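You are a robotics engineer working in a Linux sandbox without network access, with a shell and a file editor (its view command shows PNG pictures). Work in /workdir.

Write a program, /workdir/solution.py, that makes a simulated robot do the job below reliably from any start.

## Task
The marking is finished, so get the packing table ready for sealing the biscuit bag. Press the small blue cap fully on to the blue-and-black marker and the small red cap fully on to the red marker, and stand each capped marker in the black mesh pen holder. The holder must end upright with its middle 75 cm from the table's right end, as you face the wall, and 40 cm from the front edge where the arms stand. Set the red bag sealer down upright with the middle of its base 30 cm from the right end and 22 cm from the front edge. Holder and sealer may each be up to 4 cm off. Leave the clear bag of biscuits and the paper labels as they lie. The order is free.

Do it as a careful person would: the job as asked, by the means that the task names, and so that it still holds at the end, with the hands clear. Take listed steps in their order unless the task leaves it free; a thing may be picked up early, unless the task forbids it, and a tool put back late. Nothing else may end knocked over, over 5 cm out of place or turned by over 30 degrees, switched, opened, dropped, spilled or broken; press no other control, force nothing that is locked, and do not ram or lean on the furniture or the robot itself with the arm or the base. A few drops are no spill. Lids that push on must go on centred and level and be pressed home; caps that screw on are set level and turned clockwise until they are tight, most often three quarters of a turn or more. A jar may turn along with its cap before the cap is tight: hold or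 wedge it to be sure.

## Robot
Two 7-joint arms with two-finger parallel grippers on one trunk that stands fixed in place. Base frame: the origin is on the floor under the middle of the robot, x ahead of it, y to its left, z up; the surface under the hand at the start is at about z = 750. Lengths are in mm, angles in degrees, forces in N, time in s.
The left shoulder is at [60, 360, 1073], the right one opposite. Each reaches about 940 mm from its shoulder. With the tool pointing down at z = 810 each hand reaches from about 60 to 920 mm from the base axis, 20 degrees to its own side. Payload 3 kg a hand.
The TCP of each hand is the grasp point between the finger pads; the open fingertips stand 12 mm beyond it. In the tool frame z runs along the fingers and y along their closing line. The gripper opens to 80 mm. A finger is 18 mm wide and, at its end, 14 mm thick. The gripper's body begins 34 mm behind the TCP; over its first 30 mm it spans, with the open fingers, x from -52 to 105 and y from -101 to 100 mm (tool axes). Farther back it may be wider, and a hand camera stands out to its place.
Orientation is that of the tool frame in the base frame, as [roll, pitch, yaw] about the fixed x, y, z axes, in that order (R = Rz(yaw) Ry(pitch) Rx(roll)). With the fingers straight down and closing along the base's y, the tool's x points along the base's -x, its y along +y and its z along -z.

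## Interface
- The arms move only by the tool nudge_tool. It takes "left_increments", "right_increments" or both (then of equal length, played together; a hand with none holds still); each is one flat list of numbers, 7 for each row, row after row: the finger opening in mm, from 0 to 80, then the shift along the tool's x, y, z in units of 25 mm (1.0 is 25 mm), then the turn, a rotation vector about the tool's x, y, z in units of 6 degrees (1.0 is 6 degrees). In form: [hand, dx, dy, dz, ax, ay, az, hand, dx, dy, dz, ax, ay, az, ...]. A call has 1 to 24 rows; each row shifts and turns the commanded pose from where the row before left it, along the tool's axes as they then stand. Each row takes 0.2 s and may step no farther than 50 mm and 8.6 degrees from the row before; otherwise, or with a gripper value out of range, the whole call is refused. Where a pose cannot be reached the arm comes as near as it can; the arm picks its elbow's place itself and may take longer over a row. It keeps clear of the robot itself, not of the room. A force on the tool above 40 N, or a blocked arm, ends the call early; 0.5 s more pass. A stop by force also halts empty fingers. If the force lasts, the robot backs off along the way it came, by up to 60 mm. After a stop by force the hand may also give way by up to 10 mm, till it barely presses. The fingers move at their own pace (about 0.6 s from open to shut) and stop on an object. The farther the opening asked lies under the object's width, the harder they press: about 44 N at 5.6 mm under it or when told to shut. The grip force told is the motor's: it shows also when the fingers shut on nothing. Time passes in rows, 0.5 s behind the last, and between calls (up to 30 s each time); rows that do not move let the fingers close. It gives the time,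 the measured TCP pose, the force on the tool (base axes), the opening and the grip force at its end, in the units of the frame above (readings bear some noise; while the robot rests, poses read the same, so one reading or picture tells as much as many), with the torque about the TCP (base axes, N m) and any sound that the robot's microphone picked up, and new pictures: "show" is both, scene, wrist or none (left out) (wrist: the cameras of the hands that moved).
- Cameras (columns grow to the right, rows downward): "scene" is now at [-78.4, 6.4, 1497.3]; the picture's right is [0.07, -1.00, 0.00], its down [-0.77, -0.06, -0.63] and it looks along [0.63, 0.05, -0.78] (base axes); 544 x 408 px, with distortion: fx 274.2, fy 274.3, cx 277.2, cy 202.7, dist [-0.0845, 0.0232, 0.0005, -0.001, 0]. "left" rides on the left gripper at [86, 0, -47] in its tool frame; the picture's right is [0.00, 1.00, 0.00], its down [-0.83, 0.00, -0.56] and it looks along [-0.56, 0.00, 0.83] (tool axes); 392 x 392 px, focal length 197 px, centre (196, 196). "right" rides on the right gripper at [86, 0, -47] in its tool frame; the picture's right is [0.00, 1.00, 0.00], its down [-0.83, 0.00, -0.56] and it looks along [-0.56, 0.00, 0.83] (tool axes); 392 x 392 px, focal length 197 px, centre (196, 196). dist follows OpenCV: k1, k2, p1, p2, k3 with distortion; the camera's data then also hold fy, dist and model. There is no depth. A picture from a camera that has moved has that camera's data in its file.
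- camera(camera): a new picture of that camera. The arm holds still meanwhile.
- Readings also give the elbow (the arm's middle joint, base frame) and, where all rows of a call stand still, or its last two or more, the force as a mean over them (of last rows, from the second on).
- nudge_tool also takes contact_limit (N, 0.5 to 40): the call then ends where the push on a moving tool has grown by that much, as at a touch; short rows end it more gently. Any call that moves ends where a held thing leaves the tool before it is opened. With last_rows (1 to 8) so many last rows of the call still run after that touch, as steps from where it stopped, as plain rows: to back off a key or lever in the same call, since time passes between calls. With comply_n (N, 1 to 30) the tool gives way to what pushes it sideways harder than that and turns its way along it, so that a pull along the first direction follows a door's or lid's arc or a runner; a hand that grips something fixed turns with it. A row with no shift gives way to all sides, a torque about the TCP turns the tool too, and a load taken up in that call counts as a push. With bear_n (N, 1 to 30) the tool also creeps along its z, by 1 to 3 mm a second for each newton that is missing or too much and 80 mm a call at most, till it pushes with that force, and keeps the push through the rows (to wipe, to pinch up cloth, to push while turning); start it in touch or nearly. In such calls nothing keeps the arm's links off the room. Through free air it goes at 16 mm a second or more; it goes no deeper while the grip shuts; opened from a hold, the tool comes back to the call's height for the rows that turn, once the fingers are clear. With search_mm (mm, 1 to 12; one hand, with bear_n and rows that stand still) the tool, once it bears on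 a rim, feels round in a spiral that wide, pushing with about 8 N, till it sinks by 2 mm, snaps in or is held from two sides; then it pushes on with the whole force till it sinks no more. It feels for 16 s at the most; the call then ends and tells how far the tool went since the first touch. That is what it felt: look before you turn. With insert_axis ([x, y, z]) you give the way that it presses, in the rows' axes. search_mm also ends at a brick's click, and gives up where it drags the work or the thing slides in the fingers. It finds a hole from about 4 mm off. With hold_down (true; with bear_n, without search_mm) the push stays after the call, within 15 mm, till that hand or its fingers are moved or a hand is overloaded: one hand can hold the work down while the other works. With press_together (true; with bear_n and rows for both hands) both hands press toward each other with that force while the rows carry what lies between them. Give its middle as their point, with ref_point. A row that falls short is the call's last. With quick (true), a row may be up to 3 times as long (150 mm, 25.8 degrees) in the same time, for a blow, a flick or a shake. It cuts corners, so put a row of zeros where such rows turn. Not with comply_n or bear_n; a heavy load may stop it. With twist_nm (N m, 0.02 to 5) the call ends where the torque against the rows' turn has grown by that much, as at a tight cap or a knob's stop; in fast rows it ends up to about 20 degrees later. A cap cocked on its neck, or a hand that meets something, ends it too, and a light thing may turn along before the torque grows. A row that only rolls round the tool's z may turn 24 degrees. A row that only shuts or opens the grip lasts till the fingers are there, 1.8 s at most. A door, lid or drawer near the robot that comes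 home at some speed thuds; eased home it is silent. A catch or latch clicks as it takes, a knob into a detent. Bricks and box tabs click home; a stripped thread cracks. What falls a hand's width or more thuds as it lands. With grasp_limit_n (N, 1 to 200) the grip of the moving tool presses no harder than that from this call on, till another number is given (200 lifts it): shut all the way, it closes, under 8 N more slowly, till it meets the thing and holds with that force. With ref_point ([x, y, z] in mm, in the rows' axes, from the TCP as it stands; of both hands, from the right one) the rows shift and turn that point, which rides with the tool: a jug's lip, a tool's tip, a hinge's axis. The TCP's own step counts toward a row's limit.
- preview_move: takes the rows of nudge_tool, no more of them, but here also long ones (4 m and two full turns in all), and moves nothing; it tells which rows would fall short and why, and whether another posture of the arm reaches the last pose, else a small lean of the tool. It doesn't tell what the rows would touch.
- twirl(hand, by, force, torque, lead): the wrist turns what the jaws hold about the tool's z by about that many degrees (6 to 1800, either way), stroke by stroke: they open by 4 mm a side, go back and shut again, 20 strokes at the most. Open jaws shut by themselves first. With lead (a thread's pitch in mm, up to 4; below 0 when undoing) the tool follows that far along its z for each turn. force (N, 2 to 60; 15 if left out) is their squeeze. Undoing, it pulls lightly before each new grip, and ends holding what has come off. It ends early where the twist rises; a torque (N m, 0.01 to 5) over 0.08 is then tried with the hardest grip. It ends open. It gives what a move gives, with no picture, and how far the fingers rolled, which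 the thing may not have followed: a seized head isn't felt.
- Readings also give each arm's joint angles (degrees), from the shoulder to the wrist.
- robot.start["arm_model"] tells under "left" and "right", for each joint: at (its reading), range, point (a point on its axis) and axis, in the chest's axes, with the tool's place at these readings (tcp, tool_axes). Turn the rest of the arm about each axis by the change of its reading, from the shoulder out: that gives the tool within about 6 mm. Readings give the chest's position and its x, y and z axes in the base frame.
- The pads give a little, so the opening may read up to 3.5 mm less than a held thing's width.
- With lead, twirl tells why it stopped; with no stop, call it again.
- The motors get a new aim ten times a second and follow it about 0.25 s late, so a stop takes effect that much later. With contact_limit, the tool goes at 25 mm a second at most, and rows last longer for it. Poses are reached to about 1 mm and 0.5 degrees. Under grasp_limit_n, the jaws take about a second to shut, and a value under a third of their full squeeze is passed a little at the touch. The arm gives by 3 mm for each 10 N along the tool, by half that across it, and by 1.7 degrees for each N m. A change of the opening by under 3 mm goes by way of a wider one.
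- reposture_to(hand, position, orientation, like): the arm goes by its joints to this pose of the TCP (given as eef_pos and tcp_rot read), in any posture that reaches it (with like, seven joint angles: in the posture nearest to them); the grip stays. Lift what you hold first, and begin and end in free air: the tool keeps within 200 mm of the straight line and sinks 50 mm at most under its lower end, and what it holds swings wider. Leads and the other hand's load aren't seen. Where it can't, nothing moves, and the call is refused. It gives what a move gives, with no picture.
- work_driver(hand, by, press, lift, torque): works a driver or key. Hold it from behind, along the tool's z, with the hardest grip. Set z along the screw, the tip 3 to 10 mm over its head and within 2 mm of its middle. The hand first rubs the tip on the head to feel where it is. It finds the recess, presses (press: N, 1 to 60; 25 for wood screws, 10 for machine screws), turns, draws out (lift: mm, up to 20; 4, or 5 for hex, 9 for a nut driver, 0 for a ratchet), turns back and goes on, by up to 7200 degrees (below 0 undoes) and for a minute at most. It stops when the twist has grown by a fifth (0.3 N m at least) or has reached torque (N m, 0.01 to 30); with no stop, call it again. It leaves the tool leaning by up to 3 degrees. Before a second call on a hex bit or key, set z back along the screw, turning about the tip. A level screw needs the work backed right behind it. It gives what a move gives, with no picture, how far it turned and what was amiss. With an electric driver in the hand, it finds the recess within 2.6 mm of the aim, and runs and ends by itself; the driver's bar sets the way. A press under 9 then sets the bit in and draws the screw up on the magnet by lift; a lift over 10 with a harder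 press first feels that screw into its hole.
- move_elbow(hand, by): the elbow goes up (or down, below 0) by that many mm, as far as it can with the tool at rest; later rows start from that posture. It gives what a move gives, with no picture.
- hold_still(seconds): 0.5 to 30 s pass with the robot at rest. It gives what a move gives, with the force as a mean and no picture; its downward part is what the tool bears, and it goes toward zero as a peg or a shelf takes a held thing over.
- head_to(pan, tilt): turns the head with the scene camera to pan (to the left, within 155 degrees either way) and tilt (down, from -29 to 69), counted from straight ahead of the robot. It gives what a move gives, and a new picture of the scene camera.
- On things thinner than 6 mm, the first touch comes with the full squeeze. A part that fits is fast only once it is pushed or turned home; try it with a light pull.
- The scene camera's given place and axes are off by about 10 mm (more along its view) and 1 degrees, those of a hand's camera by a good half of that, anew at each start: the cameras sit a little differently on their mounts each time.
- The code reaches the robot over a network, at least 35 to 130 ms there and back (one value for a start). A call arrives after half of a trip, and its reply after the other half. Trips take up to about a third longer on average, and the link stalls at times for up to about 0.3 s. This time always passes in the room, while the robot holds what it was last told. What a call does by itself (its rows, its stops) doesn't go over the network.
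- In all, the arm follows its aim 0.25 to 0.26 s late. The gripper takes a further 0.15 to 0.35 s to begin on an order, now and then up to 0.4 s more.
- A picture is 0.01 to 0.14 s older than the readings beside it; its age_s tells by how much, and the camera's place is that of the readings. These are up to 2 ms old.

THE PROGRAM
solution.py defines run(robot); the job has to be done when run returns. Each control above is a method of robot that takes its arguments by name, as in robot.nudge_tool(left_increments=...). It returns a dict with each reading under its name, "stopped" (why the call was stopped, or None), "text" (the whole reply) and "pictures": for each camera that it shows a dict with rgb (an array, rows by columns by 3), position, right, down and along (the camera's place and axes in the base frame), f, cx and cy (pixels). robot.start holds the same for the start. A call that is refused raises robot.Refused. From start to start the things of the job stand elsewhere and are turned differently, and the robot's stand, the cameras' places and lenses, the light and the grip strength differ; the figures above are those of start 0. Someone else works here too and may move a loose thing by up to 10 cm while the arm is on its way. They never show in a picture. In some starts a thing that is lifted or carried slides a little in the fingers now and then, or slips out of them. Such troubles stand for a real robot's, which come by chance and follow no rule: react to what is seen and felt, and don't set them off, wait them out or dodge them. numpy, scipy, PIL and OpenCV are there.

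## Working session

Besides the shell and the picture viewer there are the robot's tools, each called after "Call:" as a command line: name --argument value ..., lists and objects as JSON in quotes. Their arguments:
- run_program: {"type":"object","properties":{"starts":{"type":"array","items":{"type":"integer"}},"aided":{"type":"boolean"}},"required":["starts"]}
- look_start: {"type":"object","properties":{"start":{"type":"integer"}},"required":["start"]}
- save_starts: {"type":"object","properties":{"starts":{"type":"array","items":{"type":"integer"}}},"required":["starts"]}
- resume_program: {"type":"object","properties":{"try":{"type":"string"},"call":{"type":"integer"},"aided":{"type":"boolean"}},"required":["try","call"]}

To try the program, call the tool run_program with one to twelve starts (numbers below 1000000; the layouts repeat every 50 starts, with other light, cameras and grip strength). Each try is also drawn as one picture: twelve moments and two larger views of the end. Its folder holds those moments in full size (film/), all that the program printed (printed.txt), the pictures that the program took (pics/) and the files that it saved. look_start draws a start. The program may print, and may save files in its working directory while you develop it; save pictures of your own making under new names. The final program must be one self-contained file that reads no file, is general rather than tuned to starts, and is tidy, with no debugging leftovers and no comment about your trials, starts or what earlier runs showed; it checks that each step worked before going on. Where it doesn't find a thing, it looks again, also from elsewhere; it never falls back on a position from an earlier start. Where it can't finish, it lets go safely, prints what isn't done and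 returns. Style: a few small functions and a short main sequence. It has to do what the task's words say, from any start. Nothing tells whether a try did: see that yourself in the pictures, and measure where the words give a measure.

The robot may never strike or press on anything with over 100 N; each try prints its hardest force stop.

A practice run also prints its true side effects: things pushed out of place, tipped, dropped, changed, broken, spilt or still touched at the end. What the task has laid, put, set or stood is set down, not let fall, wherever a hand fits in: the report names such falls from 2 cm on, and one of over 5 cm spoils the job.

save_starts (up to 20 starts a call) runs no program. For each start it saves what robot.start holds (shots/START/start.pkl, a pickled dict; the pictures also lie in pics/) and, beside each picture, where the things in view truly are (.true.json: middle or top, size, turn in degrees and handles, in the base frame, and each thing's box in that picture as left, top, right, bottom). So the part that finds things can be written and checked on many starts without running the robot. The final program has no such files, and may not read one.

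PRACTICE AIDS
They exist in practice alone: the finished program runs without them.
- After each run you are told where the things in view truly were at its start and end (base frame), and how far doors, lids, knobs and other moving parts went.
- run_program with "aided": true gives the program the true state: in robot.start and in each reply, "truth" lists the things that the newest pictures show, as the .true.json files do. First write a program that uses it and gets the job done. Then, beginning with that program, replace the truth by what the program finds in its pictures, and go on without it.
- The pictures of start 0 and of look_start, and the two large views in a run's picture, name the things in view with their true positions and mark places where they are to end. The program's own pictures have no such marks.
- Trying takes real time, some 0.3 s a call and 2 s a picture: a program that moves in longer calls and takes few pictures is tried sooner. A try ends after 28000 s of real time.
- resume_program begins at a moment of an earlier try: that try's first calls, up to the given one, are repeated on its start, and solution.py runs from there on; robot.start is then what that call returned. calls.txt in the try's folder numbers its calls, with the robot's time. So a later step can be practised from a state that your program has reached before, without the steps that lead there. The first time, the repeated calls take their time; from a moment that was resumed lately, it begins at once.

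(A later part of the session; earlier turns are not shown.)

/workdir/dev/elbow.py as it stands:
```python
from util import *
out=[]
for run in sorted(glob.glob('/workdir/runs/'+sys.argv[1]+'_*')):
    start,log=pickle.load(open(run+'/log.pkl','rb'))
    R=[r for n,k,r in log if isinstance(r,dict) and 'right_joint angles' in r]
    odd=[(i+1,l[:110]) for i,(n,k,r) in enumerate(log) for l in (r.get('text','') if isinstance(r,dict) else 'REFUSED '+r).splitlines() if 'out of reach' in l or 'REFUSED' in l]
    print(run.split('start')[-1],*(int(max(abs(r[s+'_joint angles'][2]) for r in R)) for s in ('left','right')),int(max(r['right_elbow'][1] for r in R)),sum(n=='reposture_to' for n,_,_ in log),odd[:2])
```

Call:
run_program --starts '[162758,213131,364644,381435,521151,164772,589471,947992,892203,535919]'

```text
start 162758: the program ran to its end; ended at 299 s after 144 calls; force stops 0; side effects: none; picture: runs/047_start162758/film.png
truly, at the start (base frame, mm): mesh pen holder middle [749.0, 348.0, 796.0], turned 109.0 degrees; packing table top [740.0, 50.0, 750.0], turned -90.0 degrees; blue marker pen middle [455.0, 130.0, 755.0], turned -90.0 degrees; red marker pen middle [585.0, -200.0, 755.0], turned -90.0 degrees; bag sealer middle [830.0, -320.0, 789.0], turned -58.0 degrees; sealer arm middle [793.0, -261.0, 920.0], turned to 0.1 degrees (shut 0.0, open 70.0); red marker cap middle [620.0, -150.0, 763.0], turned -90.0 degrees; sticky label middle [620.0, 237.0, 752.0], turned -59.0 degrees; chocolate tart middle [610.0, -32.0, 766.0], turned -33.0 degrees; pillow biscuit middle [594.0, -56.0, 755.0], turned -102.0 degrees; pillow biscuit middle [584.0, -6.0, 765.0], turned 32.0 degrees; pillow biscuit middle [584.0, -17.0, 755.0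], turned -3.0 degrees; pillow biscuit middle [634.0, -20.0, 755.0], turned -60.0 degrees; pillow biscuit middle [590.0, 16.0, 767.0], turned 23.0 degrees; pillow biscuit middle [604.0, -10.0, 755.0], turned 20.0 degrees; pillow biscuit middle [582.0, 0.0, 755.0], turned 27.0 degrees
truly, at the end (base frame, mm): mesh pen holder middle [799.0, 135.0, 796.0], turned 109.0 degrees; packing table top [740.0, 50.0, 750.0], turned -90.0 degrees; blue marker pen middle [764.0, 151.0, 818.0], turned -172.0 degrees; red marker pen middle [782.0, 100.0, 818.0], turned -30.0 degrees; bag sealer middle [621.0, -318.0, 789.0], turned -58.0 degrees; sealer arm middle [585.0, -260.0, 919.0], turned to 0.9 degrees (shut 0.0, open 70.0); sticky label middle [620.0, 237.0, 752.0], turned -59.0 degrees; blue marker cap middle [750.0, 158.0, 871.0], turned -66.0 degrees; pillow biscuit middle [594.0, -56.0, 755.0], turned -102.0 degrees; red marker cap middle [775.0, 86.0, 872.0], turned -78.0 degrees; chocolate tart middle [610.0, -32.0, 766.0], turned -33.0 degrees; pillow biscuit middle [559.0, 20.0, 755.0], turned -69.0 degrees; pillow biscuit middle [590.0, 16.0, 767.0], turned 23.0 degrees
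truly, parts that move: sealer arm turns from 0 (shut) to 70 (open) degrees: 0.1 at the start, 0 to 1.3 on the way, 0.9 at the end; sealer timer dial turns from 0 (shut) to 270 (open) degrees: 77.1 at the start, 77.1 to 77.1 on the way, 77.1 at the end
The table is ready.
calls 144 pics 30 cpu 30

start 213131: the program ran to its end; ended at 270 s after 146 calls; force stops 0; side effects: none; picture: runs/047_start213131/film.png
truly, at the start (base frame, mm): mesh pen holder middle [761.0, 224.0, 796.0], turned 54.0 degrees; packing table top [740.0, 50.0, 750.0], turned -90.0 degrees; blue marker pen middle [455.0, 130.0, 755.0], turned -90.0 degrees; red marker pen middle [585.0, -200.0, 755.0], turned -90.0 degrees; bag sealer middle [764.0, -437.0, 789.0], turned -102.0 degrees; sticky label middle [619.0, 237.0, 752.0], turned -59.0 degrees; backing paper middle [619.0, 237.0, 750.0], turned -59.0 degrees; blue marker cap middle [650.0, 150.0, 763.0], turned -90.0 degrees; red marker cap middle [620.0, -150.0, 763.0], turned -90.0 degrees; pillow biscuit middle [594.0, -56.0, 755.0], turned -102.0 degrees; chocolate tart middle [610.0, -32.0, 766.0], turned -33.0 degrees; sealer arm middle [779.0, -368.0, 919.0], turned to 0.1 degrees (shut 0.0, open 70.0); pillow biscuit middle [584.0, -6.0, 765.0], turned 32.0 degrees; pillow biscuit middle [584.0, -17.0, 755.0], turned -3.0 degrees; pillow biscuit middle [590.0, 16.0, 767.0], turned 23.0 degrees; pillow biscuit middle [582.0, 0.0, 755.0], turned 27.0 degrees
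truly, at the end (base frame, mm): mesh pen holder middle [800.0, 136.0, 796.0], turned 54.0 degrees; packing table top [740.0, 50.0, 750.0], turned -90.0 degrees; blue marker pen middle [795.0, 174.0, 818.0], turned 162.0 degrees; red marker pen middle [762.0, 130.0, 818.0], turned -21.0 degrees; bag sealer middle [617.0, -325.0, 789.0], turned -102.0 degrees; sealer arm middle [632.0, -256.0, 920.0], turned to 0.0 degrees (shut 0.0, open 70.0); sticky label middle [619.0, 237.0, 752.0], turned -59.0 degrees; red marker cap middle [746.0, 129.0, 872.0], turned -72.0 degrees; sealer timer dial middle [591.0, -450.0, 780.0], turned to 77.1 degrees (shut 0.0, open 270.0); blue marker cap middle [790.0, 189.0, 872.0], turned -91.0 degrees; pillow biscuit middle [594.0, -56.0, 755.0], turned -102.0 degrees; chocolate tart middle [610.0, -32.0, 766.0], turned -33.0 degrees; pillow biscuit middle [559.0, 21.0, 755.0], turned -69.0 degrees; pillow biscuit middle [590.0, 16.0, 767.0], turned 23.0 degrees
truly, parts that move: sealer arm turns from 0 (shut) to 70 (open) degrees: 0.1 at the start, -0 to 0.1 on the way, 0 at the end; sealer timer dial turns from 0 (shut) to 270 (open) degrees: 77.1 at the start, 77.1 to 77.1 on the way, 77.1 at the end; sealer switch pin slides from 0 (shut) to 5 (open) mm: -0 at the start, -0 to -0 on the way, -0 at the end
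The table is ready.
calls 146 pics 30 cpu 22

start 364644: the program ran to its end; ended at 290 s after 145 calls; force stops 0; side effects: none; picture: runs/047_start364644/film.png
truly, at the start (base frame, mm): mesh pen holder middle [736.0, 202.0, 796.0], turned -125.0 degrees; packing table top [740.0, 50.0, 750.0], turned -90.0 degrees; blue marker pen middle [455.0, 130.0, 755.0], turned -90.0 degrees; red marker pen middle [585.0, -200.0, 755.0], turned -90.0 degrees; bag sealer middle [818.0, -234.0, 789.0], turned -23.0 degrees; sealer arm middle [753.0, -207.0, 919.0], turned to 0.1 degrees (shut 0.0, open 70.0); red marker cap middle [620.0, -150.0, 763.0], turned -90.0 degrees; pillow biscuit middle [594.0, -56.0, 755.0], turned -102.0 degrees; chocolate tart middle [610.0, -32.0, 766.0], turned -33.0 degrees; pillow biscuit middle [599.0, -36.0, 755.0], turned -68.0 degrees; pillow biscuit middle [584.0, -6.0, 765.0], turned 32.0 degrees; pillow biscuit middle [584.0, -17.0, 755.0], turned -3.0 degrees; pillow biscuit middle [634.0, -20.0, 755.0], turned -60.0 degrees; pillow biscuit middle [604.0, -10.0, 755.0], turned 20.0 degrees; sticky label middle [620.0, 237.0, 752.0], turned -59.0 degrees; pillow biscuit middle [590.0, 16.0, 767.0], turned 23.0 degrees
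truly, at the end (base frame, mm): mesh pen holder middle [799.0, 135.0, 796.0], turned -125.0 degrees; packing table top [740.0, 50.0, 750.0], turned -90.0 degrees; blue marker pen middle [791.0, 173.0, 818.0], turned 162.0 degrees; red marker pen middle [761.0, 128.0, 818.0], turned -16.0 degrees; bag sealer middle [620.0, -313.0, 789.0], turned -22.0 degrees; sealer arm middle [555.0, -286.0, 919.0], turned to 0.1 degrees (shut 0.0, open 70.0); sticky label middle [620.0, 237.0, 752.0], turned -59.0 degrees; red marker cap middle [746.0, 125.0, 872.0], turned -69.0 degrees; blue marker cap middle [790.0, 187.0, 873.0], turned -86.0 degrees; pillow biscuit middle [594.0, -56.0, 755.0], turned -102.0 degrees; chocolate tart middle [610.0, -32.0, 766.0], turned -33.0 degrees; pillow biscuit middle [559.0, 20.0, 755.0], turned -69.0 degrees; pillow biscuit middle [590.0, 16.0, 767.0], turned 23.0 degrees; pillow biscuit middle [634.0, -20.0, 755.0], turned -60.0 degrees; pillow biscuit middle [584.0, -6.0, 765.0], turned 32.0 degrees
truly, parts that move: sealer arm turns from 0 (shut) to 70 (open) degrees: 0.1 at the start, -0 to 0.1 on the way, 0.1 at the end
The table is ready.
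calls 145 pics 30 cpu 29

start 381435: the program ran to its end; ended at 276 s after 140 calls; force stops 0; side effects: none; picture: runs/047_start381435/film.png
truly, at the start (base frame, mm): mesh pen holder middle [737.0, 341.0, 796.0], turned -59.0 degrees; packing table top [740.0, 100.0, 750.0], turned -90.0 degrees; blue marker pen middle [455.0, 180.0, 755.0], turned -90.0 degrees; red marker pen middle [585.0, -150.0, 755.0], turned -90.0 degrees; bag sealer middle [785.0, -264.0, 789.0], turned -78.0 degrees; sealer arm middle [771.0, -195.0, 919.0], turned to 0.1 degrees (shut 0.0, open 70.0); red marker cap middle [620.0, -100.0, 763.0], turned -90.0 degrees; pillow biscuit middle [594.0, -6.0, 755.0], turned -102.0 degrees; chocolate tart middle [610.0, 18.0, 766.0], turned -33.0 degrees; sticky label middle [619.0, 287.0, 752.0], turned -59.0 degrees; backing paper middle [619.0, 287.0, 750.0], turned -59.0 degrees; pillow biscuit middle [584.0, 44.0, 765.0], turned 32.0 degrees; blue marker cap middle [650.0, 200.0, 763.0], turned -90.0 degrees; pillow biscuit middle [584.0, 33.0, 755.0], turned -3.0 degrees; pillow biscuit middle [590.0, 66.0, 767.0], turned 23.0 degrees; pillow biscuit middle [604.0, 40.0, 755.0], turned 20.0 degrees
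truly, at the end (base frame, mm): mesh pen holder middle [796.0, 185.0, 796.0], turned -58.0 degrees; packing table top [740.0, 100.0, 750.0], turned -90.0 degrees; blue marker pen middle [787.0, 147.0, 818.0], turned 163.0 degrees; red marker pen middle [805.0, 224.0, 818.0], turned -11.0 degrees; bag sealer middle [617.0, -277.0, 789.0], turned -79.0 degrees; sealer arm middle [604.0, -208.0, 919.0], turned to 0.3 degrees (shut 0.0, open 70.0); sealer timer dial middle [642.0, -403.0, 780.0], turned to 77.1 degrees (shut 0.0, open 270.0); sticky label middle [619.0, 287.0, 752.0], turned -59.0 degrees; red marker cap middle [809.0, 237.0, 873.0], turned -62.0 degrees; pillow biscuit middle [559.0, 71.0, 755.0], turned -69.0 degrees; pillow biscuit middle [590.0, 66.0, 767.0], turned 23.0 degrees; blue marker cap middle [784.0, 133.0, 872.0], turned -81.0 degrees; pillow biscuit middle [577.0, 65.0, 755.0], turned 16.0 degrees; chocolate tart middle [604.0, 68.0, 756.0], turned -72.0 degrees; pillow biscuit middle [584.0, 44.0, 765.0], turned 32.0 degrees; pillow biscuit middle [582.0, 50.0, 755.0], turned 27.0 degrees
truly, parts that move: sealer arm turns from 0 (shut) to 70 (open) degrees: 0.1 at the start, -0 to 0.3 on the way, 0.3 at the end; sealer timer dial turns from 0 (shut) to 270 (open) degrees: 77.1 at the start, 77.1 to 77.1 on the way, 77.1 at the end
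The table is ready.
calls 140 pics 30 cpu 30

start 521151: the program ran to its end; ended at 300 s after 147 calls; force stops 0; side effects: none; picture: runs/047_start521151/film.png
truly, at the start (base frame, mm): mesh pen holder middle [660.0, 275.0, 796.0], turned -50.0 degrees; packing table top [690.0, 50.0, 750.0], turned -90.0 degrees; blue marker pen middle [405.0, 130.0, 755.0], turned -90.0 degrees; red marker pen middle [535.0, -200.0, 755.0], turned -90.0 degrees; bag sealer middle [739.0, -351.0, 789.0], turned -82.0 degrees; sealer arm middle [729.0, -282.0, 919.0], turned to 0.1 degrees (shut 0.0, open 70.0); sticky label middle [570.0, 237.0, 752.0], turned -59.0 degrees; backing paper middle [570.0, 237.0, 750.0], turned -59.0 degrees; blue marker cap middle [600.0, 150.0, 763.0], turned -90.0 degrees; red marker cap middle [570.0, -150.0, 763.0], turned -90.0 degrees; pillow biscuit middle [544.0, -56.0, 755.0], turned -102.0 degrees; chocolate tart middle [560.0, -32.0, 766.0], turned -33.0 degrees; pillow biscuit middle [534.0, -6.0, 765.0], turned 32.0 degrees; pillow biscuit middle [564.0, -23.0, 755.0], turned 17.0 degrees; pillow biscuit middle [534.0, -17.0, 755.0], turned -3.0 degrees; pillow biscuit middle [584.0, -20.0, 755.0], turned -60.0 degrees
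truly, at the end (base frame, mm): mesh pen holder middle [749.0, 132.0, 796.0], turned -50.0 degrees; packing table top [690.0, 50.0, 750.0], turned -90.0 degrees; blue marker pen middle [752.0, 171.0, 818.0], turned -180.0 degrees; red marker pen middle [711.0, 134.0, 818.0], turned -34.0 degrees; bag sealer middle [569.0, -322.0, 789.0], turned -81.0 degrees; sealer arm middle [558.0, -252.0, 920.0], turned to -0.0 degrees (shut 0.0, open 70.0); red marker cap middle [695.0, 137.0, 871.0], turned -87.0 degrees; sticky label middle [570.0, 237.0, 752.0], turned -59.0 degrees; blue marker cap middle [753.0, 185.0, 873.0], turned -70.0 degrees; sealer timer dial middle [589.0, -448.0, 780.0], turned to 77.1 degrees (shut 0.0, open 270.0); pillow biscuit middle [540.0, 16.0, 767.0], turned 23.0 degrees; pillow biscuit middle [509.0, 21.0, 755.0], turned -69.0 degrees; pillow biscuit middle [544.0, -56.0, 755.0], turned -102.0 degrees; chocolate tart middle [560.0, -32.0, 766.0], turned -33.0 degrees; pillow biscuit middle [527.0, 15.0, 755.0], turned 16.0 degrees; chocolate tart middle [554.0, 18.0, 756.0], turned -72.0 degrees
truly, parts that move: sealer arm turns from 0 (shut) to 70 (open) degrees: 0.1 at the start, -0 to 0.6 on the way, -0 at the end; sealer timer dial turns from 0 (shut) to 270 (open) degrees: 77.1 at the start, 77.1 to 77.1 on the way, 77.1 at the end
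The table is ready.
calls 147 pics 30 cpu 28

start 164772: the program ran to its end; ended at 290 s after 137 calls; force stops 0; side effects: none; picture: runs/047_start164772/film.png
truly, at the start (base frame, mm): mesh pen holder middle [680.0, 300.0, 796.0], turned 39.0 degrees; packing table top [690.0, 50.0, 750.0], turned -90.0 degrees; blue marker pen middle [405.0, 130.0, 755.0], turned -90.0 degrees; red marker pen middle [535.0, -200.0, 755.0], turned -90.0 degrees; bag sealer middle [776.0, -225.0, 789.0], turned -45.0 degrees; sealer arm middle [726.0, -175.0, 920.0], turned to 0.1 degrees (shut 0.0, open 70.0); sticky label middle [569.0, 237.0, 752.0], turned -59.0 degrees; backing paper middle [569.0, 237.0, 750.0], turned -59.0 degrees; red marker cap middle [570.0, -150.0, 763.0], turned -90.0 degrees; blue marker cap middle [600.0, 150.0, 763.0], turned -90.0 degrees; chocolate tart middle [560.0, -32.0, 766.0], turned -33.0 degrees; pillow biscuit middle [544.0, -56.0, 755.0], turned -102.0 degrees; pillow biscuit middle [569.0, -39.0, 755.0], turned -11.0 degrees; pillow biscuit middle [549.0, -36.0, 755.0], turned -68.0 degrees; pillow biscuit middle [584.0, -20.0, 755.0], turned -60.0 degrees; biscuit bag middle [607.0, 1.0, 755.0]
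truly, at the end (base frame, mm): mesh pen holder middle [752.0, 131.0, 796.0], turned 40.0 degrees; packing table top [690.0, 50.0, 750.0], turned -90.0 degrees; blue marker pen middle [756.0, 170.0, 818.0], turned -179.0 degrees; red marker pen middle [713.0, 134.0, 818.0], turned -43.0 degrees; bag sealer middle [579.0, -325.0, 789.0], turned -45.0 degrees; sealer arm middle [529.0, -275.0, 920.0], turned to -0.0 degrees (shut 0.0, open 70.0); red marker cap middle [698.0, 136.0, 872.0], turned -86.0 degrees; sticky label middle [569.0, 237.0, 752.0], turned -59.0 degrees; blue marker cap middle [756.0, 184.0, 872.0], turned -71.0 degrees; pillow biscuit middle [540.0, 16.0, 767.0], turned 23.0 degrees; pillow biscuit middle [544.0, -56.0, 755.0], turned -102.0 degrees; pillow biscuit middle [509.0, 21.0, 755.0], turned -69.0 degrees; chocolate tart middle [560.0, -32.0, 766.0], turned -33.0 degrees; pillow biscuit middle [527.0, 15.0, 755.0], turned 16.0 degrees; chocolate tart middle [554.0, 18.0, 756.0], turned -72.0 degrees; pillow biscuit middle [534.0, -6.0, 765.0], turned 32.0 degrees
truly, parts that move: sealer arm turns from 0 (shut) to 70 (open) degrees: 0.1 at the start, -0 to 0.1 on the way, -0 at the end
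The table is ready.
calls 137 pics 30 cpu 29

start 589471: the program ran to its end; ended at 276 s after 136 calls; force stops 0; side effects: none; picture: runs/047_start589471/film.png
truly, at the start (base frame, mm): mesh pen holder middle [630.0, 169.0, 796.0], turned -30.0 degrees; packing table top [640.0, 50.0, 750.0], turned -90.0 degrees; blue marker pen middle [355.0, 130.0, 755.0], turned -90.0 degrees; red marker pen middle [485.0, -200.0, 755.0], turned -90.0 degrees; bag sealer middle [723.0, -385.0, 789.0], turned -29.0 degrees; sealer arm middle [661.0, -351.0, 919.0], turned to 0.1 degrees (shut 0.0, open 70.0); sticky label middle [520.0, 237.0, 752.0], turned -59.0 degrees; blue marker cap middle [550.0, 150.0, 763.0], turned -90.0 degrees; pillow biscuit middle [490.0, 16.0, 767.0], turned 23.0 degrees; pillow biscuit middle [459.0, 21.0, 755.0], turned -69.0 degrees; chocolate tart middle [504.0, 18.0, 756.0], turned -72.0 degrees; pillow biscuit middle [477.0, 15.0, 755.0], turned 16.0 degrees; red marker cap middle [520.0, -150.0, 763.0], turned -90.0 degrees; pillow biscuit middle [484.0, -6.0, 765.0], turned 32.0 degrees; pillow biscuit middle [482.0, 0.0, 755.0], turned 27.0 degrees; pillow biscuit middle [537.0, 4.0, 755.0], turned -52.0 degrees
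truly, at the end (base frame, mm): mesh pen holder middle [698.0, 130.0, 796.0], turned -30.0 degrees; packing table top [640.0, 50.0, 750.0], turned -90.0 degrees; blue marker pen middle [688.0, 168.0, 818.0], turned 164.0 degrees; red marker pen middle [662.0, 121.0, 818.0], turned -14.0 degrees; bag sealer middle [531.0, -323.0, 789.0], turned -29.0 degrees; sealer arm middle [470.0, -289.0, 919.0], turned to 0.3 degrees (shut 0.0, open 70.0); blue marker cap middle [684.0, 182.0, 872.0], turned -81.0 degrees; sticky label middle [520.0, 237.0, 752.0], turned -59.0 degrees; sealer timer dial middle [643.0, -384.0, 780.0], turned to 77.1 degrees (shut 0.0, open 270.0); pillow biscuit middle [490.0, 16.0, 767.0], turned 23.0 degrees; pillow biscuit middle [459.0, 21.0, 755.0], turned -69.0 degrees; chocolate tart middle [504.0, 18.0, 756.0], turned -72.0 degrees; pillow biscuit middle [477.0, 15.0, 755.0], turned 16.0 degrees; chocolate tart middle [510.0, -32.0, 766.0], turned -33.0 degrees; pillow biscuit middle [484.0, -6.0, 765.0], turned 32.0 degrees; pillow biscuit middle [494.0, -56.0, 755.0], turned -102.0 degrees
truly, parts that move: sealer arm turns from 0 (shut) to 70 (open) degrees: 0.1 at the start, -0 to 0.3 on the way, 0.3 at the end; sealer timer dial turns from 0 (shut) to 270 (open) degrees: 77.1 at the start, 77.1 to 77.1 on the way, 77.1 at the end
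The table is ready.
calls 136 pics 30 cpu 24

start 947992: the program ran to its end; ended at 428 s after 204 calls; force stops 0; side effects: none; picture: runs/047_start947992/film.png
truly, at the start (base frame, mm): mesh pen holder middle [733.0, 230.0, 796.0], turned 76.0 degrees; packing table top [740.0, 100.0, 750.0], turned -90.0 degrees; blue marker pen middle [455.0, 180.0, 755.0], turned -90.0 degrees; red marker pen middle [585.0, -150.0, 755.0], turned -90.0 degrees; bag sealer middle [746.0, -287.0, 789.0], turned -125.0 degrees; sealer arm middle [786.0, -229.0, 919.0], turned to 0.1 degrees (shut 0.0, open 70.0); blue marker cap middle [650.0, 200.0, 763.0], turned -90.0 degrees; red marker cap middle [620.0, -100.0, 763.0], turned -90.0 degrees; sticky label middle [619.0, 287.0, 752.0], turned -59.0 degrees; pillow biscuit middle [590.0, 66.0, 767.0], turned 23.0 degrees; pillow biscuit middle [559.0, 71.0, 755.0], turned -69.0 degrees; pillow biscuit middle [577.0, 65.0, 755.0], turned 16.0 degrees; pillow biscuit middle [584.0, 44.0, 765.0], turned 32.0 degrees; chocolate tart middle [604.0, 68.0, 756.0], turned -72.0 degrees; pillow biscuit middle [582.0, 50.0, 755.0], turned 27.0 degrees; pillow biscuit middle [594.0, -6.0, 755.0], turned -102.0 degrees
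truly, at the end (base frame, mm): mesh pen holder middle [799.0, 184.0, 796.0], turned 76.0 degrees; packing table top [740.0, 100.0, 750.0], turned -90.0 degrees; blue marker pen middle [767.0, 164.0, 818.0], turned 148.0 degrees; red marker pen middle [832.0, 206.0, 818.0], turned -124.0 degrees; bag sealer middle [630.0, -252.0, 789.0], turned -127.0 degrees; sealer arm middle [672.0, -196.0, 920.0], turned to -0.0 degrees (shut 0.0, open 70.0); sealer timer dial middle [553.0, -355.0, 780.0], turned to 77.1 degrees (shut 0.0, open 270.0); sticky label middle [619.0, 287.0, 752.0], turned -59.0 degrees; blue marker cap middle [753.0, 157.0, 872.0], turned -92.0 degrees; pillow biscuit middle [559.0, 71.0, 755.0], turned -69.0 degrees; pillow biscuit middle [590.0, 66.0, 767.0], turned 23.0 degrees; pillow biscuit middle [577.0, 65.0, 755.0], turned 16.0 degrees; chocolate tart middle [604.0, 68.0, 756.0], turned -72.0 degrees; pillow biscuit middle [584.0, 44.0, 765.0], turned 32.0 degrees; pillow biscuit middle [582.0, 50.0, 755.0], turned 27.0 degrees; pillow biscuit middle [584.0, 33.0, 755.0], turned -3.0 degrees
truly, parts that move: sealer arm turns from 0 (shut) to 70 (open) degrees: 0.1 at the start, -0 to 1.5 on the way, -0 at the end; sealer timer dial turns from 0 (shut) to 270 (open) degrees: 77.1 at the start, 77.1 to 77.1 on the way, 77.1 at the end; sealer switch pin slides from 0 (shut) to 5 (open) mm: -0 at the start, -0 to -0 on the way, -0 at the end
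42 STOP stopped in row 8 (left hand): the held thing left the tool; the commanded pose is now the measured one
42 SETBACK the red cap slipped out of the fingers do>do>cap_marker>meet>reach>play
135 hold blue cap d [-0.3  5.9] 0.0 0.96 54
165 SETBACK the sealer did not come off the table do>do>carry>pick
192 SETBACK the sealer is not where it was do>do>carry>sight
The table is ready.
calls 204 pics 41 cpu 38

start 892203: the program ran to its end; ended at 292 s after 143 calls; force stops 0; side effects: none; picture: runs/047_start892203/film.png
truly, at the start (base frame, mm): mesh pen holder middle [699.0, 282.0, 796.0], turned 34.0 degrees; packing table top [690.0, 50.0, 750.0], turned -90.0 degrees; blue marker pen middle [405.0, 130.0, 755.0], turned -90.0 degrees; red marker pen middle [535.0, -200.0, 755.0], turned -90.0 degrees; bag sealer middle [720.0, -243.0, 789.0], turned -120.0 degrees; sealer arm middle [755.0, -182.0, 919.0], turned to 0.1 degrees (shut 0.0, open 70.0); red marker cap middle [570.0, -150.0, 763.0], turned -90.0 degrees; chocolate tart middle [560.0, -32.0, 766.0], turned -33.0 degrees; pillow biscuit middle [544.0, -56.0, 755.0], turned -102.0 degrees; blue marker cap middle [600.0, 150.0, 763.0], turned -90.0 degrees; pillow biscuit middle [534.0, -6.0, 765.0], turned 32.0 degrees; pillow biscuit middle [534.0, -17.0, 755.0], turned -3.0 degrees; sticky label middle [570.0, 237.0, 752.0], turned -59.0 degrees; backing paper middle [570.0, 237.0, 750.0], turned -59.0 degrees; pillow biscuit middle [540.0, 16.0, 767.0], turned 23.0 degrees; pillow biscuit middle [554.0, -10.0, 755.0], turned 20.0 degrees
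truly, at the end (base frame, mm): mesh pen holder middle [749.0, 131.0, 796.0], turned 34.0 degrees; packing table top [690.0, 50.0, 750.0], turned -90.0 degrees; blue marker pen middle [711.0, 139.0, 818.0], turned 131.0 degrees; red marker pen middle [756.0, 169.0, 818.0], turned -5.0 degrees; bag sealer middle [565.0, -328.0, 789.0], turned -120.0 degrees; sealer arm middle [600.0, -267.0, 919.0], turned to 0.1 degrees (shut 0.0, open 70.0); blue marker cap middle [696.0, 141.0, 872.0], turned -110.0 degrees; sticky label middle [570.0, 237.0, 752.0], turned -59.0 degrees; red marker cap middle [760.0, 184.0, 872.0], turned -60.0 degrees; sealer timer dial middle [500.0, -438.0, 780.0], turned to 77.1 degrees (shut 0.0, open 270.0); pillow biscuit middle [540.0, 16.0, 767.0], turned 23.0 degrees; pillow biscuit middle [544.0, -56.0, 755.0], turned -102.0 degrees; pillow biscuit middle [509.0, 21.0, 755.0], turned -69.0 degrees; chocolate tart middle [560.0, -32.0, 766.0], turned -33.0 degrees; pillow biscuit middle [527.0, 15.0, 755.0], turned 16.0 degrees; chocolate tart middle [554.0, 18.0, 756.0], turned -72.0 degrees
truly, parts that move: sealer arm turns from 0 (shut) to 70 (open) degrees: 0.1 at the start, -0 to 0.1 on the way, 0.1 at the end; sealer timer dial turns from 0 (shut) to 270 (open) degrees: 77.1 at the start, 77.1 to 77.1 on the way, 77.1 at the end; sealer switch pin slides from 0 (shut) to 5 (open) mm: -0 at the start, -0 to -0 on the way, -0 at the end
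The table is ready.
calls 143 pics 30 cpu 32

start 535919: the program ran to its end; ended at 279 s after 145 calls; force stops 0; side effects: none; picture: runs/047_start535919/film.png
truly, at the start (base frame, mm): mesh pen holder middle [689.0, 356.0, 796.0], turned 11.0 degrees; packing table top [690.0, 100.0, 750.0], turned -90.0 degrees; blue marker pen middle [405.0, 180.0, 755.0], turned -90.0 degrees; red marker pen middle [535.0, -150.0, 755.0], turned -90.0 degrees; bag sealer middle [711.0, -289.0, 789.0], turned -107.0 degrees; sealer arm middle [731.0, -222.0, 919.0], turned to 0.1 degrees (shut 0.0, open 70.0); red marker cap middle [570.0, -100.0, 763.0], turned -90.0 degrees; pillow biscuit middle [544.0, -6.0, 755.0], turned -102.0 degrees; chocolate tart middle [560.0, 18.0, 766.0], turned -33.0 degrees; pillow biscuit middle [549.0, 14.0, 755.0], turned -68.0 degrees; pillow biscuit middle [534.0, 44.0, 765.0], turned 32.0 degrees; pillow biscuit middle [534.0, 33.0, 755.0], turned -3.0 degrees; pillow biscuit middle [584.0, 30.0, 755.0], turned -60.0 degrees; pillow biscuit middle [554.0, 40.0, 755.0], turned 20.0 degrees; pillow biscuit middle [572.0, 45.0, 755.0], turned -2.0 degrees; pillow biscuit middle [540.0, 66.0, 767.0], turned 23.0 degrees
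truly, at the end (base frame, mm): mesh pen holder middle [748.0, 182.0, 796.0], turned 12.0 degrees; packing table top [690.0, 100.0, 750.0], turned -90.0 degrees; blue marker pen middle [726.0, 149.0, 818.0], turned 175.0 degrees; red marker pen middle [716.0, 203.0, 818.0], turned -5.0 degrees; bag sealer middle [566.0, -281.0, 789.0], turned -107.0 degrees; sealer arm middle [587.0, -213.0, 920.0], turned to -0.0 degrees (shut 0.0, open 70.0); red marker cap middle [702.0, 212.0, 871.0], turned -53.0 degrees; sticky label middle [570.0, 287.0, 752.0], turned -59.0 degrees; blue marker cap middle [718.0, 138.0, 873.0], turned -72.0 degrees; sealer timer dial middle [529.0, -403.0, 780.0], turned to 77.1 degrees (shut 0.0, open 270.0); pillow biscuit middle [540.0, 66.0, 767.0], turned 23.0 degrees; pillow biscuit middle [509.0, 71.0, 755.0], turned -69.0 degrees; pillow biscuit middle [527.0, 65.0, 755.0], turned 16.0 degrees; chocolate tart middle [554.0, 68.0, 756.0], turned -72.0 degrees; pillow biscuit middle [534.0, 44.0, 765.0], turned 32.0 degrees; pillow biscuit middle [532.0, 50.0, 755.0], turned 27.0 degrees
truly, parts that move: sealer arm turns from 0 (shut) to 70 (open) degrees: 0.1 at the start, 0 to 0.1 on the way, -0 at the end; sealer timer dial turns from 0 (shut) to 270 (open) degrees: 77.1 at the start, 77.1 to 77.1 on the way, 77.1 at the end; sealer switch pin slides from 0 (shut) to 5 (open) mm: -0 at the start, -0 to -0 on the way, -0 at the end
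The table is ready.
calls 145 pics 30 cpu 25
```

```bash
cd /workdir; cd dev; python elbow.py 047 | tr '\n' ';'
```

```text
162758 41 52 -172 1 [];164772 48 140 -178 1 [];213131 49 55 -159 1 [];364644 46 58 -106 1 [];381435 50 57 -132 1 [];521151 49 140 -175 1 [];535919 54 64 -136 1 [];589471 63 140 -171 2 [];892203 60 64 -156 2 [];947992 135 44 -130 8 [];
```

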